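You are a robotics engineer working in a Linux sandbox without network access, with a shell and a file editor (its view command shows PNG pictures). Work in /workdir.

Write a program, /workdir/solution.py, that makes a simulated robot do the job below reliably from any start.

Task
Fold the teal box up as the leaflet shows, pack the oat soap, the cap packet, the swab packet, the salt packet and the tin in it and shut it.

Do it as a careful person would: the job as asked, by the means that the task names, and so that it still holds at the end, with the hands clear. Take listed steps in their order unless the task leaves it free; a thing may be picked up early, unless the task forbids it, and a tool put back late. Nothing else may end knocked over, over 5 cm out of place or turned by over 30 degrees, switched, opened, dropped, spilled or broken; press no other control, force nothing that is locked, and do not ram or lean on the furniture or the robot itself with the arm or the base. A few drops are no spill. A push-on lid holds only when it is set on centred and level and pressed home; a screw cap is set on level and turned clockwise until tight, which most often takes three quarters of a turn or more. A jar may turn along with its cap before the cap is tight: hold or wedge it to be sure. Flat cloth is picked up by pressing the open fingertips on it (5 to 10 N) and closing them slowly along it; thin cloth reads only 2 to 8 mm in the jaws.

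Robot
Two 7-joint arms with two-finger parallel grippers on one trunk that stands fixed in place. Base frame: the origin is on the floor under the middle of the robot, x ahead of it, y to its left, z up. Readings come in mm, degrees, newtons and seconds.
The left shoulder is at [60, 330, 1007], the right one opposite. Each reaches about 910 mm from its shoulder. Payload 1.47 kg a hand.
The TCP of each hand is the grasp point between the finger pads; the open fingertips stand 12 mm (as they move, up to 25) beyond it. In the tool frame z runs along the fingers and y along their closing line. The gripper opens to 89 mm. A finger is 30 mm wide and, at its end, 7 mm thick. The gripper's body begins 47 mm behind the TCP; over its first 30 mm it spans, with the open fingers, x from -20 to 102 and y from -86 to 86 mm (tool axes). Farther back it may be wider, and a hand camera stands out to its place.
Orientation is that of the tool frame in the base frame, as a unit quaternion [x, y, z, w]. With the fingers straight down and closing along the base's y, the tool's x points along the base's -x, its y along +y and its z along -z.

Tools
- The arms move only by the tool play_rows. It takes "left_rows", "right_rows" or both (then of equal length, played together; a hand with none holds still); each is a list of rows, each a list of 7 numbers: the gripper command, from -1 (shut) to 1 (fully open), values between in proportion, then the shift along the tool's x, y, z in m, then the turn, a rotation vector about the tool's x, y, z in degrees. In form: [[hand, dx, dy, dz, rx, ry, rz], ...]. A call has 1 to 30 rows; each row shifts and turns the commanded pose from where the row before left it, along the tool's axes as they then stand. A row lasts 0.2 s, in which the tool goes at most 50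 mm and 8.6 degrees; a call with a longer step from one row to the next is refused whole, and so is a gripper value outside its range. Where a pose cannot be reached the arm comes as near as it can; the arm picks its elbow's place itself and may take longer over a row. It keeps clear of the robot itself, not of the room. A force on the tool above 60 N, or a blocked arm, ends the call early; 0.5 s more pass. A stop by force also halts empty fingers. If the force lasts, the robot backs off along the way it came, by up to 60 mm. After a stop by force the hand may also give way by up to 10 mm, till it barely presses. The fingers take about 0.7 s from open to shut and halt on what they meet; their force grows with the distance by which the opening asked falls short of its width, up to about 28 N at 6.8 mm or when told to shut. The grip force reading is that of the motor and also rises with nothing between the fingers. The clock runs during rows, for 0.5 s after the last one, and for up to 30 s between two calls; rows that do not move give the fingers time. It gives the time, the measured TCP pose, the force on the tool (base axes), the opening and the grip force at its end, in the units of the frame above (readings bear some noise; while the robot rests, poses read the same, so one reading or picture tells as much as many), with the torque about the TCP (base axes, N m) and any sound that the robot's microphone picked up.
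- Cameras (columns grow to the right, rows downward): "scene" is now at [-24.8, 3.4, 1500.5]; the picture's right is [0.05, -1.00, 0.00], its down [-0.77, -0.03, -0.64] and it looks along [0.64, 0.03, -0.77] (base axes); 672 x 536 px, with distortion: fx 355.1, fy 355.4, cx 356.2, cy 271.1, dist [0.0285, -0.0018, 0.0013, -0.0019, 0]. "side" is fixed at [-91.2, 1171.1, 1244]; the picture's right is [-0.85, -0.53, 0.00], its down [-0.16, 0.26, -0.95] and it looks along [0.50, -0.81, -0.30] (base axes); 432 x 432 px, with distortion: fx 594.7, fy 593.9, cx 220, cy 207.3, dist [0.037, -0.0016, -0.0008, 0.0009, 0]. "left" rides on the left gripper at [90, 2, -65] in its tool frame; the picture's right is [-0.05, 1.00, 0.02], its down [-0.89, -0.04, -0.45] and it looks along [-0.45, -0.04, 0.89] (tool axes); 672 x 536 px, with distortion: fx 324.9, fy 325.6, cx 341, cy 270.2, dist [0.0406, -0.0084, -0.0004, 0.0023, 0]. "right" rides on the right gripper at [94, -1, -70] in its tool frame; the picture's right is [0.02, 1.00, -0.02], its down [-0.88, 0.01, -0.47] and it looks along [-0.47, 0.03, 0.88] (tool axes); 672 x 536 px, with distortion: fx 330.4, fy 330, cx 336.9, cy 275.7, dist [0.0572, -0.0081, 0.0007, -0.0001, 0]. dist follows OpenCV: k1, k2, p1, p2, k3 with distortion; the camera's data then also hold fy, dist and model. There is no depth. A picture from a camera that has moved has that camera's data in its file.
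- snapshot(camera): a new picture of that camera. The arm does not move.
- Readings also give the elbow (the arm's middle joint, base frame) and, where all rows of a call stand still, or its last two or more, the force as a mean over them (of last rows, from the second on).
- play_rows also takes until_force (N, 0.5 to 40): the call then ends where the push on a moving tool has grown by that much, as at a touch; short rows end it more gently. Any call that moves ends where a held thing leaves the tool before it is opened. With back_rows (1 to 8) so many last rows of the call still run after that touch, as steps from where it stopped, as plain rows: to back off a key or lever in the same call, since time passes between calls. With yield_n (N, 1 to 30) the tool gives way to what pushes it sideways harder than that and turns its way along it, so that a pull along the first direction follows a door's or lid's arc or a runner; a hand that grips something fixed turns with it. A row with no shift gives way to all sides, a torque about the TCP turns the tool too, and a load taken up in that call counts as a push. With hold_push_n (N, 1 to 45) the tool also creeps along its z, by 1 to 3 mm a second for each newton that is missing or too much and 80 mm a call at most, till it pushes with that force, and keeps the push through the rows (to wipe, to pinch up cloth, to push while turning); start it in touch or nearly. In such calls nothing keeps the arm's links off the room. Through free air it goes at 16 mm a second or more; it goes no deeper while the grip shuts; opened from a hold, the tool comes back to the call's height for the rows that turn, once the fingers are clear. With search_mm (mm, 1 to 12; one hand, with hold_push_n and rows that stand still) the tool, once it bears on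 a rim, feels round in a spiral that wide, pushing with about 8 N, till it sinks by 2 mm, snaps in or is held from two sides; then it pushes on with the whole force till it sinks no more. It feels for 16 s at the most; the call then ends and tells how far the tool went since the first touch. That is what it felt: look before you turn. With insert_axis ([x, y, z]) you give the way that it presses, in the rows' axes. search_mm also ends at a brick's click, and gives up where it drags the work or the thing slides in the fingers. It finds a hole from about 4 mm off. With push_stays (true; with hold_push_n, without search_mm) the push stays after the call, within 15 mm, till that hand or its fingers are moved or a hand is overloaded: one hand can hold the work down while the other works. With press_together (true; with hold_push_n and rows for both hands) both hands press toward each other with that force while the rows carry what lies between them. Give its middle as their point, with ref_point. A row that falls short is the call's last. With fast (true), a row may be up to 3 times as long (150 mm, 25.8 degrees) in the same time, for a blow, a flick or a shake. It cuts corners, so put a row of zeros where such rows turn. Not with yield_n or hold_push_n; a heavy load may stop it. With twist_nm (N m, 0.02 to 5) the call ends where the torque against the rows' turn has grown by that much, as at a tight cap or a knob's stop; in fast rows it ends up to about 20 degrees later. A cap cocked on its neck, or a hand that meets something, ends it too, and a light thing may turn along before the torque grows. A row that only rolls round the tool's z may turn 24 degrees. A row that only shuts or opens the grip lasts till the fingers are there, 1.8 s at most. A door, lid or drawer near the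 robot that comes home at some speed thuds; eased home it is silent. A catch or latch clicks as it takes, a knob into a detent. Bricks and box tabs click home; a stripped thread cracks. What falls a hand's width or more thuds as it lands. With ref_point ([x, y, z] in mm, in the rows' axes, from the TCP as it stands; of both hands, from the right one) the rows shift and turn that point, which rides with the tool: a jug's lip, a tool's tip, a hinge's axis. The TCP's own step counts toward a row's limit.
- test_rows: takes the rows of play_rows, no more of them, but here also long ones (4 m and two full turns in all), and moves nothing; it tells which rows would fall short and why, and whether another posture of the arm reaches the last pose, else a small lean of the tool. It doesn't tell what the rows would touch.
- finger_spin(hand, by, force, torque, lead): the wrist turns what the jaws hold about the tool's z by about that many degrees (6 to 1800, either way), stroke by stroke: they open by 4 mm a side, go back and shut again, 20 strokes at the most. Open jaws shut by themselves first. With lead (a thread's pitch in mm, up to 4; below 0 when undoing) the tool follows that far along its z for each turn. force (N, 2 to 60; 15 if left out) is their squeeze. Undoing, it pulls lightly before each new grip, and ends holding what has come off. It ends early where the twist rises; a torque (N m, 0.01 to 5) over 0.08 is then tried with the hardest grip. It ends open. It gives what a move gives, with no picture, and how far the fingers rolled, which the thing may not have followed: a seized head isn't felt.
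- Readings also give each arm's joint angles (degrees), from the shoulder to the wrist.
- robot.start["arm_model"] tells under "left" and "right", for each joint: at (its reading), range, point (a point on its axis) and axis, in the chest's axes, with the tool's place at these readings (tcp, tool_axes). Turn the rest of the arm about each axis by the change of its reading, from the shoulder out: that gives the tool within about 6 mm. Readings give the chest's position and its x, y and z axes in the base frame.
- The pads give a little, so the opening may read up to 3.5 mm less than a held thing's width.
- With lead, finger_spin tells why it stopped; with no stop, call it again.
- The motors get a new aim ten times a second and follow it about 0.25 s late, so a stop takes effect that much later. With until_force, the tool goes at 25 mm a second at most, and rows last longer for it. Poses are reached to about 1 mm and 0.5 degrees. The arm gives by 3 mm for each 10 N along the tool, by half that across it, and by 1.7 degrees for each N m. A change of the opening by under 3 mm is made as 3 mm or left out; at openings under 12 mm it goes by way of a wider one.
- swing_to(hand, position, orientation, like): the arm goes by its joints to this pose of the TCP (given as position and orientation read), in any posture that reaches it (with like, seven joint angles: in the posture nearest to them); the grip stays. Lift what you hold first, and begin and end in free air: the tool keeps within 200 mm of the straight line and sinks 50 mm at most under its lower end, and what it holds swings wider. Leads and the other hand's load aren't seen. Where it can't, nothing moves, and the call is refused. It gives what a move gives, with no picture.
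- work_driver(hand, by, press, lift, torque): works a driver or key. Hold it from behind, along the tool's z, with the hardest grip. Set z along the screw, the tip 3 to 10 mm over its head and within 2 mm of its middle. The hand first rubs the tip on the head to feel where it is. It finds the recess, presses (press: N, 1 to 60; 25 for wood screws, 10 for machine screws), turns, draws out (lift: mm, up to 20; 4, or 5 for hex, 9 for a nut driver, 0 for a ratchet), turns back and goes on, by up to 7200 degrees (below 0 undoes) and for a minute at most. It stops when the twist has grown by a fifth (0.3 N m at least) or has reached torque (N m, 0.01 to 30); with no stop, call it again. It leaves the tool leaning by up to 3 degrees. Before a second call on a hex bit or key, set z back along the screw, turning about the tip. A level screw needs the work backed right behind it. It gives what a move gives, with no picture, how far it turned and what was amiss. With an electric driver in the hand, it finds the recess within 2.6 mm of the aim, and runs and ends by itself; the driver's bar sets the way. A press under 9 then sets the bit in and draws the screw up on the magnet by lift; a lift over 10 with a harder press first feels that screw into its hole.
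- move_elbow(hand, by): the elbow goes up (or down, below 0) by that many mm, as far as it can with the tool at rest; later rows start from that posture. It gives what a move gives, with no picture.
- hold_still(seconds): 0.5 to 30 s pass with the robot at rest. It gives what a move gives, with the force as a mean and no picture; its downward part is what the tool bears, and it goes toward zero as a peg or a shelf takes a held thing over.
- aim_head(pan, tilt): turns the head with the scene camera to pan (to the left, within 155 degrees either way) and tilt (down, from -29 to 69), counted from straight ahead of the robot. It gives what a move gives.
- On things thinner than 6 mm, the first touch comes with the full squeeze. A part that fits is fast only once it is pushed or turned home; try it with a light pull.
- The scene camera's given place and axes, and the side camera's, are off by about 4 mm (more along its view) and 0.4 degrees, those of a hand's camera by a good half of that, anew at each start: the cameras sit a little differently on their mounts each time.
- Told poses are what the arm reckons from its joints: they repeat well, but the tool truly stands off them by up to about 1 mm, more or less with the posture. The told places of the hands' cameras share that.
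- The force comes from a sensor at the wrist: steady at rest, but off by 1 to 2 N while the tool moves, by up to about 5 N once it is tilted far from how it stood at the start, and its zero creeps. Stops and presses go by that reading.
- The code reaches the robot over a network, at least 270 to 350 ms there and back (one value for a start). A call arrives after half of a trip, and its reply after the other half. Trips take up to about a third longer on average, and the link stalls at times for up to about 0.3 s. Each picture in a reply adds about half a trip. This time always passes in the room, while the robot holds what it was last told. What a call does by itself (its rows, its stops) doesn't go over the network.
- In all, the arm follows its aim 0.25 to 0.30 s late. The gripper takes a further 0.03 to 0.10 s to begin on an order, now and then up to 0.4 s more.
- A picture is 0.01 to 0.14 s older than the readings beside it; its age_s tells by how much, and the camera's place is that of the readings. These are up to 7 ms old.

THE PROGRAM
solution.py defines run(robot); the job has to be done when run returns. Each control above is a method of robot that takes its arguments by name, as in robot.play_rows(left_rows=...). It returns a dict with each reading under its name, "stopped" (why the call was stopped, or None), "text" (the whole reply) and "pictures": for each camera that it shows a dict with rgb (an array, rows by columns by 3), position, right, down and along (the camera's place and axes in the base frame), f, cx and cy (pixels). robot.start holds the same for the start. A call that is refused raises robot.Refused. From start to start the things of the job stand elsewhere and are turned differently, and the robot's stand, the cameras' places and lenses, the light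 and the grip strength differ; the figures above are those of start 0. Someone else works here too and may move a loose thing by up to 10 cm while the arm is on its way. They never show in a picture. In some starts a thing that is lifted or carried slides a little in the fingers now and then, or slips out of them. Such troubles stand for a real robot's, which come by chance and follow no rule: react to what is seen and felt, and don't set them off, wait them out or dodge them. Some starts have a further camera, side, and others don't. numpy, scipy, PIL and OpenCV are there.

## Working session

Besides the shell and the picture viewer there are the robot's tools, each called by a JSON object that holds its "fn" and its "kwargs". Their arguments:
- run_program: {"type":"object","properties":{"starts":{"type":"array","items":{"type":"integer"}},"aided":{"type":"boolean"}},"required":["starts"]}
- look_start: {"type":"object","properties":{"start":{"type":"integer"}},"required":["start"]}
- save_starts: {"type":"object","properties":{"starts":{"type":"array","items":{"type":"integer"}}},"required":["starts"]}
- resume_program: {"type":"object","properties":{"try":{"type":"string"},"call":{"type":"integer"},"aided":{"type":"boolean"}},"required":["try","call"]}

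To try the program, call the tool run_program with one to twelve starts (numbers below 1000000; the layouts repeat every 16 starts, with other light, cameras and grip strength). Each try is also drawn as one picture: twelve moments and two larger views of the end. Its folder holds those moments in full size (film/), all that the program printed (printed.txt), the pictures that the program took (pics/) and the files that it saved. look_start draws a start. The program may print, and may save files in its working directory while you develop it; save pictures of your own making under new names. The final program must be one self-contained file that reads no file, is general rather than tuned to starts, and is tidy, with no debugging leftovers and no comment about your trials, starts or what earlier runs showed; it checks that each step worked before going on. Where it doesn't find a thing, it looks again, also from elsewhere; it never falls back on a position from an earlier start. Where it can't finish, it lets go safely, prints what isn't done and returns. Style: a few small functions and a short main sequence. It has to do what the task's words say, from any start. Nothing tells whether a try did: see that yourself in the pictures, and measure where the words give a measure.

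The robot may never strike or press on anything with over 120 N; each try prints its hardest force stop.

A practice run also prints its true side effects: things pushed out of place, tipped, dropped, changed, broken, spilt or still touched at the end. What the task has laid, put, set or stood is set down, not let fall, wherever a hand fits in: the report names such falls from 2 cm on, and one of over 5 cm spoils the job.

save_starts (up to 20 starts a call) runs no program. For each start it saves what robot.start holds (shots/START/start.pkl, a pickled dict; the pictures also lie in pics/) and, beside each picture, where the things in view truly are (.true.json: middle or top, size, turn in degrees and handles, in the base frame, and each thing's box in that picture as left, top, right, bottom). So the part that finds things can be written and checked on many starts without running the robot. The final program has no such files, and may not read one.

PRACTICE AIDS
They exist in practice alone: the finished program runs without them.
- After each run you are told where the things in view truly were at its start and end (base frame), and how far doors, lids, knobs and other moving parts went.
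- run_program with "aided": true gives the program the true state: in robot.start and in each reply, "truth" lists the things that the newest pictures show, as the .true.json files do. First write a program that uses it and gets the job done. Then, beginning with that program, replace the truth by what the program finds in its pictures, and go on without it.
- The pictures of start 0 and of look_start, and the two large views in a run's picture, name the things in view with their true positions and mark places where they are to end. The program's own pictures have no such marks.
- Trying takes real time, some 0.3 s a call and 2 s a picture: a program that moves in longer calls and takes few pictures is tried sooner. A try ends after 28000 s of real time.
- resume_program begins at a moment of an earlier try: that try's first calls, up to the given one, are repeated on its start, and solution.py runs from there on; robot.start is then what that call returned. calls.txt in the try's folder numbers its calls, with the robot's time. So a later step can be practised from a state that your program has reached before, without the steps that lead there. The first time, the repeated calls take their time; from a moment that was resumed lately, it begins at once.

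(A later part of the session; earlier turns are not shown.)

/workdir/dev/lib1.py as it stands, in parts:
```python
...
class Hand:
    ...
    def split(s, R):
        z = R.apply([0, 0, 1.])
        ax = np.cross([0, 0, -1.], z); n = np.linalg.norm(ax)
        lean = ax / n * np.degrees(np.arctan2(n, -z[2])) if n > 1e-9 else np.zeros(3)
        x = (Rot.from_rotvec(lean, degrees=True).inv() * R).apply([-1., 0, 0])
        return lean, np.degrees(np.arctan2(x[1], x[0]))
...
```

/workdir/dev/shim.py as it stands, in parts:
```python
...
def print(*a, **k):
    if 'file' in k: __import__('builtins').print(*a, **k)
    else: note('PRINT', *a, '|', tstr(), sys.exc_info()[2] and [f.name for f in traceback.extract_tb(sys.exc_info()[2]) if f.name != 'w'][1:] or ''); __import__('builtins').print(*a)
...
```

{"fn": "run_program", "kwargs": {"starts": [5017,5018,5019,5020,5021,5022,5023,5024]}}

```text
start 5017: the program ran to its end; ended at 1533 s after 729 calls; force stops 0; side effects: none; picture: runs/121_start5017/film.png
truly, at the start (base frame, mm): teal box middle [449.0, -39.0, 751.0], turned -33.0 degrees; oat soap middle [455.0, 338.0, 760.0], turned -133.0 degrees; teal box inside top [450.0, -38.0, 752.0], turned -33.0 degrees; cap packet middle [406.0, -273.0, 759.0], turned 86.0 degrees; swab packet middle [621.0, -317.0, 759.0], turned -74.0 degrees; salt packet middle [375.0, 253.0, 760.0], turned 125.0 degrees; tin middle [541.0, -389.0, 759.0], turned 123.0 degrees; teal box back wall middle [512.0, 56.0, 751.0], turned to -0.0 degrees (shut 90.0, open 0.0); teal box lid middle [573.0, 149.0, 751.0], turned to 0.0 degrees (shut 90.0, open 0.0); teal box left back ear middle [419.0, 116.0, 751.0], turned to 0.0 degrees (shut 90.0, open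 0.0); teal box right front ear middle [479.0, -195.0, 751.0], turned to -0.0 degrees (shut 90.0, open 0.0); teal box left lid wing middle [490.0, 208.0, 751.0], turned to 0.0 degrees (shut 90.0, open 0.0); teal box right back ear middle [604.0, -5.0, 751.0], turned to 0.0 degrees (shut 90.0, open 0.0); teal box right lid wing middle [660.0, 96.0, 751.0], turned to 0.0 degrees (shut 90.0, open 0.0); teal box left side middle [357.0, 22.0, 751.0], turned to -0.0 degrees (shut 90.0, open 0.0); teal box inner wall middle [355.0, -183.0, 751.0], turned to -0.0 degrees (shut 90.0, open 0.0)
truly, at the end (base frame, mm): teal box middle [423.0, -122.0, 751.0], turned -2.0 degrees; oat soap middle [375.0, -145.0, 762.0], turned 88.0 degrees; teal box inside top [423.0, -120.0, 752.0], turned -2.0 degrees; cap packet middle [390.0, -74.0, 761.0], turned 88.0 degrees; swab packet middle [463.0, -148.0, 761.0], turned -92.0 degrees; salt packet middle [420.0, -148.0, 762.0], turned 88.0 degrees; tin middle [461.0, -74.0, 761.0], turned 106.0 degrees
truly, parts that move: teal box back wall turns from 90 (shut) to 0 (open) degrees: -0 at the start, -0.5 to 90.5 on the way, 88.5 at the end; teal box lid turns from 90 (shut) to 0 (open) degrees: 0 at the start, -1.5 to 92.8 on the way, 92.8 at the end; teal box left back ear turns from 90 (shut) to 0 (open) degrees: 0 at the start, -45.1 to 155.6 on the way, 89.8 at the end; teal box right front ear turns from 90 (shut) to 0 (open) degrees: -0 at the start, -30.5 to 153.7 on the way, 89.6 at the end; teal box left lid wing turns from 90 (shut) to 0 (open) degrees: 0 at the start, 0 to 161.2 on the way, 94.4 at the end; teal box right back ear turns from 90 (shut) to 0 (open) degrees: 0 at the start, -30.4 to 155.7 on the way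, 89.5 at the end; teal box right lid wing turns from 90 (shut) to 0 (open) degrees: 0 at the start, 0 to 159 on the way, 92.8 at the end; teal box left side turns from 90 (shut) to 0 (open) degrees: -0 at the start, -0 to 154 on the way, 90.4 at the end
The box is folded, packed and shut.

start 5018: the program ran to its end; ended at 1544 s after 707 calls; force stops 0; side effects: none; picture: runs/121_start5018/film.png
truly, at the start (base frame, mm): teal box middle [622.0, -184.0, 745.0], turned 43.0 degrees; oat soap middle [512.0, -521.0, 754.0], turned 0.0 degrees; teal box inside top [621.0, -183.0, 746.0], turned 43.0 degrees; cap packet middle [481.0, -383.0, 753.0], turned -131.0 degrees; swab packet middle [717.0, 244.0, 754.0], turned -178.0 degrees; salt packet middle [537.0, -452.0, 755.0], turned -37.0 degrees; tin middle [617.0, 216.0, 754.0], turned 167.0 degrees; teal box left front ear middle [619.0, -342.0, 745.0], turned to -0.0 degrees (shut 90.0, open 0.0); teal box left side middle [541.0, -259.0, 745.0], turned to -0.0 degrees (shut 90.0, open 0.0); teal box lid flap middle [397.0, 59.0, 745.0], turned to -0.0 degrees (shut 90.0, open 0.0); teal box lid middle [469.0, -19.0, 745.0], turned to -0.0 degrees (shut 90.0, open 0.0); teal box left lid wing middle [392.0, -85.0, 745.0], turned to 0.0 degrees (shut 90.0, open 0.0); teal box right lid wing middle [541.0, 53.0, 745.0], turned to 0.0 degrees (shut 90.0, open 0.0); teal box left back ear middle [464.0, -175.0, 745.0], turned to 0.0 degrees (shut 90.0, open 0.0); teal box front wall middle [700.0, -267.0, 745.0], turned to -0.0 degrees (shut 90.0, open 0.0); teal box wall top middle [720.0, -289.0, 745.0], turned to -0.0 degrees (shut 90.0, open 0.0)
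truly, at the end (base frame, mm): teal box middle [552.0, -121.0, 745.0], turned -8.0 degrees; oat soap middle [500.0, -138.0, 756.0], turned 82.0 degrees; teal box inside top [552.0, -119.0, 746.0], turned -8.0 degrees; cap packet middle [526.0, -69.0, 755.0], turned 172.0 degrees; swab packet middle [590.0, -154.0, 756.0], turned 81.0 degrees; salt packet middle [547.0, -146.0, 757.0], turned -98.0 degrees; tin middle [594.0, -78.0, 756.0], turned 63.0 degrees
truly, parts that move: teal box left front ear turns from 90 (shut) to 0 (open) degrees: -0 at the start, -42.2 to 156 on the way, 89.6 at the end; teal box left side turns from 90 (shut) to 0 (open) degrees: -0 at the start, -0 to 153.3 on the way, 89.8 at the end; teal box lid flap turns from 90 (shut) to 0 (open) degrees: -0 at the start, -0 to 106.2 on the way, 86.2 at the end; teal box lid turns from 90 (shut) to 0 (open) degrees: -0 at the start, -1.3 to 93.7 on the way, 93.7 at the end; teal box left lid wing turns from 90 (shut) to 0 (open) degrees: 0 at the start, 0 to 163.5 on the way, 95.8 at the end; teal box right lid wing turns from 90 (shut) to 0 (open) degrees: 0 at the start, 0 to 164.3 on the way, 96.2 at the end; teal box left back ear turns from 90 (shut) to 0 (open) degrees: 0 at the start, -42.1 to 157 on the way, 90.5 at the end; teal box front wall turns from 90 (shut) to 0 (open) degrees: -0 at the start, -0 to 90.7 on the way, 89.5 at the end
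The box is folded, packed and shut.

start 5019: the program ran to its end; ended at 1508 s after 728 calls; force stops 0; side effects: none; picture: runs/121_start5019/film.png
truly, at the start (base frame, mm): teal box middle [623.0, -165.0, 747.0], turned -11.0 degrees; oat soap middle [715.0, -483.0, 757.0], turned 41.0 degrees; teal box inside top [623.0, -164.0, 748.0], turned -11.0 degrees; cap packet middle [649.0, 335.0, 755.0], turned 110.0 degrees; swab packet middle [434.0, -415.0, 755.0], turned 84.0 degrees; salt packet middle [518.0, 259.0, 756.0], turned -10.0 degrees; tin middle [492.0, -392.0, 755.0], turned 41.0 degrees; teal box left front ear middle [493.0, -255.0, 747.0], turned to -0.0 degrees (shut 90.0, open 0.0); teal box inner wall middle [589.0, -334.0, 747.0], turned to -0.0 degrees (shut 90.0, open 0.0); teal box wall top middle [595.0, -306.0, 747.0], turned to -0.0 degrees (shut 90.0, open 0.0); teal box front wall middle [601.0, -277.0, 747.0], turned to -0.0 degrees (shut 90.0, open 0.0); teal box left side middle [515.0, -143.0, 747.0], turned to -0.0 degrees (shut 90.0, open 0.0); teal box left back ear middle [537.0, -32.0, 747.0], turned to 0.0 degrees (shut 90.0, open 0.0); teal box right front ear middle [709.0, -298.0, 747.0], turned to -0.0 degrees (shut 90.0, open 0.0); teal box left lid wing middle [569.0, 79.0, 747.0], turned to 0.0 degrees (shut 90.0, open 0.0); teal box right side middle [732.0, -187.0, 747.0], turned to -0.0 degrees (shut 90.0, open 0.0)
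truly, at the end (base frame, mm): teal box middle [526.0, -128.0, 747.0], turned -8.0 degrees; oat soap middle [475.0, -145.0, 759.0], turned 81.0 degrees; teal box inside top [526.0, -127.0, 748.0], turned -8.0 degrees; cap packet middle [498.0, -76.0, 757.0], turned -8.0 degrees; swab packet middle [562.0, -160.0, 757.0], turned 82.0 degrees; salt packet middle [517.0, -155.0, 758.0], turned -98.0 degrees; tin middle [568.0, -84.0, 757.0], turned -27.0 degrees
truly, parts that move: teal box left front ear turns from 90 (shut) to 0 (open) degrees: -0 at the start, -28.3 to 157 on the way, 89.6 at the end; teal box inner wall turns from 90 (shut) to 0 (open) degrees: -0 at the start, -0 to 106.4 on the way, 91.1 at the end; teal box wall top turns from 90 (shut) to 0 (open) degrees: -0 at the start, -0.2 to 101.5 on the way, 88.2 at the end; teal box front wall turns from 90 (shut) to 0 (open) degrees: -0 at the start, -0 to 90.7 on the way, 89.5 at the end; teal box left side turns from 90 (shut) to 0 (open) degrees: -0 at the start, -0 to 150.4 on the way, 89.3 at the end; teal box left back ear turns from 90 (shut) to 0 (open) degrees: 0 at the start, -28.2 to 167.2 on the way, 91.2 at the end; teal box right front ear turns from 90 (shut) to 0 (open) degrees: -0 at the start, -27.7 to 154.3 on the way, 89.6 at the end; teal box left lid wing turns from 90 (shut) to 0 (open) degrees: 0 at the start, 0 to 160.4 on the way, 94 at the end
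A step went wrong: the jaws missed the salt packet.
The box is folded, packed and shut.

start 5020: the program ran to its end; ended at 1644 s after 776 calls; force stops 0; side effects: none; picture: runs/121_start5020/film.png
truly, at the start (base frame, mm): teal box middle [436.0, -2.0, 747.0], turned 2.0 degrees; oat soap middle [665.0, -271.0, 756.0], turned 60.0 degrees; teal box inside top [436.0, -1.0, 748.0], turned 2.0 degrees; cap packet middle [547.0, 392.0, 755.0], turned 48.0 degrees; swab packet middle [532.0, -316.0, 755.0], turned 29.0 degrees; salt packet middle [751.0, -38.0, 755.0], turned 144.0 degrees; tin middle [474.0, 375.0, 755.0], turned 161.0 degrees; teal box wall top middle [440.0, -146.0, 747.0], turned to -0.0 degrees (shut 90.0, open 0.0); teal box inner wall middle [440.0, -175.0, 747.0], turned to -0.0 degrees (shut 90.0, open 0.0); teal box front wall middle [439.0, -116.0, 747.0], turned to -0.0 degrees (shut 90.0, open 0.0); teal box left front ear middle [329.0, -119.0, 747.0], turned to -0.0 degrees (shut 90.0, open 0.0); teal box right front ear middle [549.0, -113.0, 747.0], turned to -0.0 degrees (shut 90.0, open 0.0); teal box left side middle [325.0, -5.0, 747.0], turned to -0.0 degrees (shut 90.0, open 0.0); teal box right side middle [546.0, 1.0, 747.0], turned to -0.0 degrees (shut 90.0, open 0.0); teal box lid middle [430.0, 222.0, 747.0], turned to 0.0 degrees (shut 90.0, open 0.0); teal box left lid wing middle [328.0, 224.0, 747.0], turned to 0.0 degrees (shut 90.0, open 0.0)
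truly, at the end (base frame, mm): teal box middle [437.0, -119.0, 747.0], turned 5.0 degrees; oat soap middle [389.0, -146.0, 758.0], turned 94.0 degrees; teal box inside top [437.0, -118.0, 748.0], turned 5.0 degrees; cap packet middle [398.0, -74.0, 757.0], turned -86.0 degrees; swab packet middle [479.0, -141.0, 757.0], turned 94.0 degrees; salt packet middle [438.0, -145.0, 757.0], turned 95.0 degrees; tin middle [469.0, -68.0, 757.0], turned -7.0 degrees
truly, parts that move: teal box wall top turns from 90 (shut) to 0 (open) degrees: -0 at the start, -0.3 to 99.6 on the way, 87.5 at the end; teal box inner wall turns from 90 (shut) to 0 (open) degrees: -0 at the start, -0 to 106 on the way, 91.7 at the end; teal box front wall turns from 90 (shut) to 0 (open) degrees: -0 at the start, -0 to 90.8 on the way, 89.5 at the end; teal box left front ear turns from 90 (shut) to 0 (open) degrees: -0 at the start, -58.1 to 162.9 on the way, 89.6 at the end; teal box right front ear turns from 90 (shut) to 0 (open) degrees: -0 at the start, -36.6 to 156.2 on the way, 89.6 at the end; teal box left side turns from 90 (shut) to 0 (open) degrees: -0 at the start, -0 to 157.3 on the way, 91.3 at the end; teal box right side turns from 90 (shut) to 0 (open) degrees: -0 at the start, -0 to 152.2 on the way, 89.6 at the end; teal box lid turns from 90 (shut) to 0 (open) degrees: 0 at the start, -1.4 to 93.1 on the way, 93.1 at the end
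A step went wrong: the fingers met something on their way.
The box is folded, packed and shut.

start 5021: the program ran to its end; ended at 1507 s after 720 calls; force stops 0; side effects: none; picture: runs/121_start5021/film.png
truly, at the start (base frame, mm): teal box middle [440.0, 8.0, 739.0], turned 14.0 degrees; oat soap middle [486.0, -340.0, 748.0], turned -137.0 degrees; teal box inside top [440.0, 9.0, 740.0], turned 14.0 degrees; cap packet middle [366.0, -318.0, 747.0], turned -11.0 degrees; swab packet middle [604.0, -259.0, 746.0], turned 96.0 degrees; salt packet middle [518.0, 385.0, 748.0], turned -41.0 degrees; tin middle [381.0, 299.0, 750.0], turned 75.0 degrees; teal box right back ear middle [519.0, 145.0, 739.0], turned to 0.0 degrees (shut 90.0, open 0.0); teal box right lid wing middle [482.0, 255.0, 739.0], turned to 0.0 degrees (shut 90.0, open 0.0); teal box back wall middle [412.0, 119.0, 739.0], turned to -0.0 degrees (shut 90.0, open 0.0); teal box lid middle [384.0, 226.0, 739.0], turned to -0.0 degrees (shut 90.0, open 0.0); teal box right side middle [548.0, 36.0, 739.0], turned to -0.0 degrees (shut 90.0, open 0.0); teal box inner wall middle [484.0, -159.0, 739.0], turned to -0.0 degrees (shut 90.0, open 0.0); teal box left back ear middle [305.0, 90.0, 739.0], turned to 0.0 degrees (shut 90.0, open 0.0); teal box wall top middle [476.0, -131.0, 739.0], turned to -0.0 degrees (shut 90.0, open 0.0); teal box left lid wing middle [285.0, 204.0, 739.0], turned to 0.0 degrees (shut 90.0, open 0.0)
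truly, at the end (base frame, mm): teal box middle [387.0, -124.0, 739.0], turned 0.0 degrees; oat soap middle [339.0, -147.0, 750.0], turned -90.0 degrees; teal box inside top [387.0, -122.0, 740.0], turned 0.0 degrees; cap packet middle [353.0, -78.0, 749.0], turned -90.0 degrees; swab packet middle [428.0, -151.0, 748.0], turned 90.0 degrees; salt packet middle [385.0, -150.0, 750.0], turned -90.0 degrees; tin middle [421.0, -79.0, 750.0], turned -119.0 degrees
truly, parts that move: teal box right back ear turns from 90 (shut) to 0 (open) degrees: 0 at the start, -29.3 to 157.4 on the way, 89.5 at the end; teal box right lid wing turns from 90 (shut) to 0 (open) degrees: 0 at the start, 0 to 161.2 on the way, 94.3 at the end; teal box back wall turns from 90 (shut) to 0 (open) degrees: -0 at the start, -0.3 to 90.5 on the way, 88.1 at the end; teal box lid turns from 90 (shut) to 0 (open) degrees: -0 at the start, -1.4 to 92 on the way, 92 at the end; teal box right side turns from 90 (shut) to 0 (open) degrees: -0 at the start, -0 to 150.7 on the way, 89.3 at the end; teal box inner wall turns from 90 (shut) to 0 (open) degrees: -0 at the start, -0 to 104 on the way, 91.3 at the end; teal box left back ear turns from 90 (shut) to 0 (open) degrees: 0 at the start, -46.8 to 162.7 on the way, 92.9 at the end; teal box wall top turns from 90 (shut) to 0 (open) degrees: -0 at the start, -0.1 to 99.3 on the way, 87.9 at the end
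The box is folded, packed and shut.

start 5022: the program ran to its end; ended at 1498 s after 720 calls; force stops 0; side effects: none; picture: runs/121_start5022/film.png
truly, at the start (base frame, mm): teal box middle [544.0, -126.0, 739.0], turned 3.0 degrees; oat soap middle [416.0, -421.0, 748.0], turned 135.0 degrees; teal box inside top [544.0, -125.0, 740.0], turned 3.0 degrees; cap packet middle [542.0, -418.0, 747.0], turned 0.0 degrees; swab packet middle [804.0, 201.0, 748.0], turned -177.0 degrees; salt packet middle [411.0, 268.0, 748.0], turned 91.0 degrees; tin middle [647.0, -289.0, 749.0], turned -101.0 degrees; teal box left lid wing middle [432.0, 97.0, 739.0], turned to 0.0 degrees (shut 90.0, open 0.0); teal box lid middle [534.0, 98.0, 739.0], turned to 0.0 degrees (shut 90.0, open 0.0); teal box left back ear middle [429.0, -18.0, 739.0], turned to 0.0 degrees (shut 90.0, open 0.0); teal box back wall middle [539.0, -12.0, 739.0], turned to -0.0 degrees (shut 90.0, open 0.0); teal box lid flap middle [529.0, 204.0, 739.0], turned to 0.0 degrees (shut 90.0, open 0.0); teal box left front ear middle [439.0, -245.0, 739.0], turned to -0.0 degrees (shut 90.0, open 0.0); teal box right lid wing middle [635.0, 107.0, 739.0], turned to 0.0 degrees (shut 90.0, open 0.0); teal box right back ear middle [649.0, -8.0, 739.0], turned to 0.0 degrees (shut 90.0, open 0.0); teal box left side middle [434.0, -131.0, 739.0], turned to -0.0 degrees (shut 90.0, open 0.0)
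truly, at the end (base frame, mm): teal box middle [406.0, -126.0, 739.0], turned -6.0 degrees; oat soap middle [357.0, -146.0, 750.0], turned -96.0 degrees; teal box inside top [406.0, -125.0, 740.0], turned -6.0 degrees; cap packet middle [377.0, -80.0, 749.0], turned -6.0 degrees; swab packet middle [446.0, -155.0, 750.0], turned 84.0 degrees; salt packet middle [406.0, -155.0, 750.0], turned 84.0 degrees; tin middle [447.0, -84.0, 750.0], turned -113.0 degrees
truly, parts that move: teal box left lid wing turns from 90 (shut) to 0 (open) degrees: 0 at the start, 0 to 161.6 on the way, 94.6 at the end; teal box lid turns from 90 (shut) to 0 (open) degrees: 0 at the start, -1.6 to 93.5 on the way, 93.5 at the end; teal box left back ear turns from 90 (shut) to 0 (open) degrees: 0 at the start, -44.4 to 166.5 on the way, 94.3 at the end; teal box back wall turns from 90 (shut) to 0 (open) degrees: -0 at the start, -0.1 to 90.6 on the way, 88.2 at the end; teal box lid flap turns from 90 (shut) to 0 (open) degrees: 0 at the start, 0 to 104.6 on the way, 86.5 at the end; teal box left front ear turns from 90 (shut) to 0 (open) degrees: -0 at the start, -44.5 to 157.4 on the way, 89.6 at the end; teal box right lid wing turns from 90 (shut) to 0 (open) degrees: 0 at the start, 0 to 159.7 on the way, 93 at the end; teal box right back ear turns from 90 (shut) to 0 (open) degrees: 0 at the start, -30.1 to 155 on the way, 89.5 at the end
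The box is folded, packed and shut.

start 5023: the program ran to its end; ended at 1469 s after 695 calls; force stops 0; side effects: none; picture: runs/121_start5023/film.png
truly, at the start (base frame, mm): teal box middle [593.0, -50.0, 739.0], turned 29.0 degrees; oat soap middle [484.0, 389.0, 747.0], turned 43.0 degrees; teal box inside top [592.0, -49.0, 740.0], turned 29.0 degrees; cap packet middle [708.0, -395.0, 747.0], turned -154.0 degrees; swab packet middle [813.0, 369.0, 747.0], turned 36.0 degrees; salt packet middle [781.0, -259.0, 747.0], turned -27.0 degrees; tin middle [514.0, -382.0, 748.0], turned 158.0 degrees; teal box right lid wing middle [571.0, 199.0, 739.0], turned to 0.0 degrees (shut 90.0, open 0.0); teal box lid middle [484.0, 147.0, 739.0], turned to 0.0 degrees (shut 90.0, open 0.0); teal box lid flap middle [433.0, 240.0, 739.0], turned to 0.0 degrees (shut 90.0, open 0.0); teal box left front ear middle [551.0, -203.0, 739.0], turned to -0.0 degrees (shut 90.0, open 0.0); teal box right back ear middle [635.0, 103.0, 739.0], turned to 0.0 degrees (shut 90.0, open 0.0); teal box back wall middle [538.0, 50.0, 739.0], turned to -0.0 degrees (shut 90.0, open 0.0); teal box left lid wing middle [394.0, 101.0, 739.0], turned to 0.0 degrees (shut 90.0, open 0.0); teal box left side middle [496.0, -103.0, 739.0], turned to -0.0 degrees (shut 90.0, open 0.0); teal box left back ear middle [441.0, -4.0, 739.0], turned to 0.0 degrees (shut 90.0, open 0.0)
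truly, at the end (base frame, mm): teal box middle [468.0, -119.0, 739.0], turned -5.0 degrees; oat soap middle [417.0, -139.0, 749.0], turned -95.0 degrees; teal box inside top [468.0, -118.0, 740.0], turned -5.0 degrees; cap packet middle [438.0, -70.0, 749.0], turned 85.0 degrees; swab packet middle [507.0, -151.0, 749.0], turned -95.0 degrees; salt packet middle [466.0, -146.0, 749.0], turned -95.0 degrees; tin middle [508.0, -77.0, 750.0], turned 134.0 degrees
truly, parts that move: teal box right lid wing turns from 90 (shut) to 0 (open) degrees: 0 at the start, 0 to 163.1 on the way, 95.4 at the end; teal box lid turns from 90 (shut) to 0 (open) degrees: 0 at the start, -1.4 to 93.3 on the way, 93.3 at the end; teal box lid flap turns from 90 (shut) to 0 (open) degrees: 0 at the start, 0 to 104.2 on the way, 86.8 at the end; teal box left front ear turns from 90 (shut) to 0 (open) degrees: -0 at the start, -36.3 to 155.9 on the way, 89.6 at the end; teal box right back ear turns from 90 (shut) to 0 (open) degrees: 0 at the start, -29.1 to 154.9 on the way, 89.5 at the end; teal box back wall turns from 90 (shut) to 0 (open) degrees: -0 at the start, -0.3 to 90.5 on the way, 88.8 at the end; teal box left lid wing turns from 90 (shut) to 0 (open) degrees: 0 at the start, 0 to 161.5 on the way, 94.6 at the end; teal box left side turns from 90 (shut) to 0 (open) degrees: -0 at the start, -0 to 152.1 on the way, 89.7 at the end
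The box is folded, packed and shut.

start 5024: the program ran to its end; ended at 1514 s after 709 calls; force stops 0; side effects: none; picture: runs/121_start5024/film.png
truly, at the start (base frame, mm): teal box middle [584.0, 24.0, 744.0], turned 27.0 degrees; oat soap middle [700.0, 461.0, 752.0], turned 68.0 degrees; teal box inside top [583.0, 25.0, 745.0], turned 27.0 degrees; cap packet middle [617.0, -381.0, 752.0], turned -132.0 degrees; swab packet middle [457.0, 431.0, 752.0], turned 65.0 degrees; salt packet middle [766.0, -244.0, 753.0], turned 56.0 degrees; tin middle [596.0, -234.0, 752.0], turned 86.0 degrees; teal box left front ear middle [538.0, -128.0, 744.0], turned to -0.0 degrees (shut 90.0, open 0.0); teal box left side middle [485.0, -26.0, 744.0], turned to -0.0 degrees (shut 90.0, open 0.0); teal box left lid wing middle [389.0, 181.0, 744.0], turned to 0.0 degrees (shut 90.0, open 0.0); teal box lid middle [481.0, 224.0, 744.0], turned to 0.0 degrees (shut 90.0, open 0.0); teal box left back ear middle [434.0, 75.0, 744.0], turned to 0.0 degrees (shut 90.0, open 0.0); teal box lid flap middle [432.0, 319.0, 744.0], turned to 0.0 degrees (shut 90.0, open 0.0); teal box back wall middle [531.0, 126.0, 744.0], turned to -0.0 degrees (shut 90.0, open 0.0); teal box front wall middle [636.0, -77.0, 744.0], turned to -0.0 degrees (shut 90.0, open 0.0); teal box wall top middle [649.0, -103.0, 744.0], turned to -0.0 degrees (shut 90.0, open 0.0)
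truly, at the end (base frame, mm): teal box middle [452.0, -121.0, 744.0], turned -1.0 degrees; oat soap middle [402.0, -145.0, 754.0], turned 90.0 degrees; teal box inside top [452.0, -119.0, 745.0], turned -1.0 degrees; cap packet middle [419.0, -77.0, 754.0], turned 179.0 degrees; swab packet middle [494.0, -148.0, 754.0], turned -90.0 degrees; salt packet middle [453.0, -148.0, 755.0], turned 90.0 degrees; tin middle [490.0, -74.0, 754.0], turned 69.0 degrees
truly, parts that move: teal box left front ear turns from 90 (shut) to 0 (open) degrees: -0 at the start, -47.4 to 157 on the way, 89.6 at the end; teal box left side turns from 90 (shut) to 0 (open) degrees: -0 at the start, -0 to 154.6 on the way, 90.4 at the end; teal box left lid wing turns from 90 (shut) to 0 (open) degrees: 0 at the start, 0 to 161.2 on the way, 94.3 at the end; teal box lid turns from 90 (shut) to 0 (open) degrees: 0 at the start, -3.2 to 92 on the way, 92 at the end; teal box left back ear turns from 90 (shut) to 0 (open) degrees: 0 at the start, -47.4 to 157.8 on the way, 90.8 at the end; teal box lid flap turns from 90 (shut) to 0 (open) degrees: 0 at the start, 0 to 103.7 on the way, 88.2 at the end; teal box back wall turns from 90 (shut) to 0 (open) degrees: -0 at the start, -0.3 to 90.5 on the way, 90 at the end; teal box front wall turns from 90 (shut) to 0 (open) degrees: -0 at the start, -0 to 91.1 on the way, 89.5 at the end
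The box is folded, packed and shut.
```

```bash
cd /workdir; ls runs/121_start5017/film | tail -5; for d in runs/121_*; do ls $d/pics | grep png | tail -3 | tr '\n' ' '; echo; done; python3 -c "
from PIL import Image
print(Image.open('runs/121_start5017/film.png').size)"
```

```text
07_1175s.png
08_1328s.png
09_1399s.png
10_1438s.png
11_1533s.png
771_scene.png 772_left.png 773_right.png 
747_scene.png 748_left.png 749_right.png 
769_scene.png 770_left.png 771_right.png 
818_scene.png 819_left.png 820_right.png 
758_scene.png 759_left.png 760_right.png 
758_scene.png 759_left.png 760_right.png 
737_scene.png 738_left.png 739_right.png 
752_scene.png 753_left.png 754_right.png 
(1280, 1000)
```

View /workdir/runs/121_start5020/film.png

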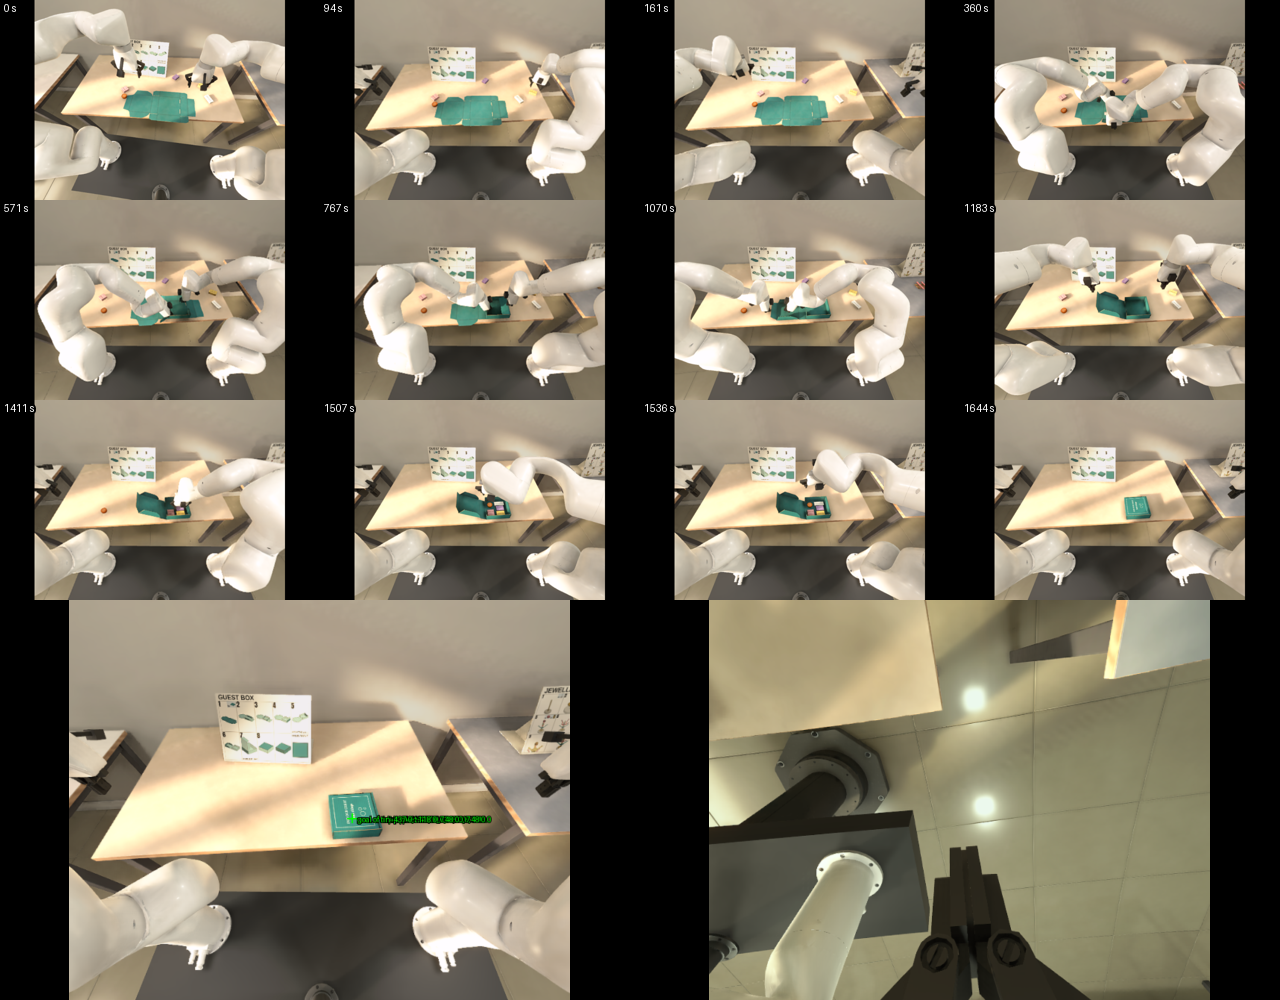

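```bash
cd /workdir && md5sum solution.py && cat > dev/ends.py <<'E'
import sys,glob
from PIL import Image, ImageDraw
ds=sorted(glob.glob(f'/workdir/runs/{sys.argv[1]}_*')); W,H=400,319
M=Image.new('RGB',(4*W,H*((len(ds)+1)//2)))
for i,d in enumerate(ds):
    ps=sorted(glob.glob(d+'/pics/*.png'),key=lambda p:int(p.split('/')[-1].split('_')[0]))[-2:]
    for j,p in enumerate(ps):
        im=Image.open(p).convert('RGB').resize((W,H)); ImageDraw.Draw(im).text((4,4),d[-9:]+' '+p.split('/')[-1],fill=(255,0,0))
        M.paste(im,((i%2*2+j)*W,i//2*H))
M.save('/workdir/tmp/ends.png')
E
python3 dev/ends.py 121; grep -n -i "stop\|touch\|thud\|left the" runs/121_start5020/calls.txt | head; head -c 600 runs/121_start5020/calls.txt
```

```text
1243277e4fe6253e43a8a0f6b0aa6ec6  solution.py
1 1.2 s hold_still
2 4.5 s swing_to
3 5.8 s hold_still
4 7.3 s play_rows
5 10.5 s swing_to
6 11.9 s hold_still
7 13.3 s aim_head
8 13.6 s snapshot
9 19.0 s play_rows
10 19.4 s snapshot
11 26.5 s play_rows
12 27.0 s snapshot
13 29.5 s swing_to
14 30.9 s hold_still
15 34.8 s play_rows
16 35.2 s snapshot
17 41.6 s play_rows
18 42.0 s snapshot
19 44.3 s play_rows
20 48.5 s play_rows
21 51.0 s play_rows
22 54.5 s swing_to
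23 55.9 s hold_still
24 56.3 s snapshot
25 63.2 s snapshot
26 65.4 s swing_to
27 66.8 s hold_still
28 68.5 s play_rows
29 69.0 s snapshot
30 74.8 s play_rows
31 75.1 s snapshot
32
```

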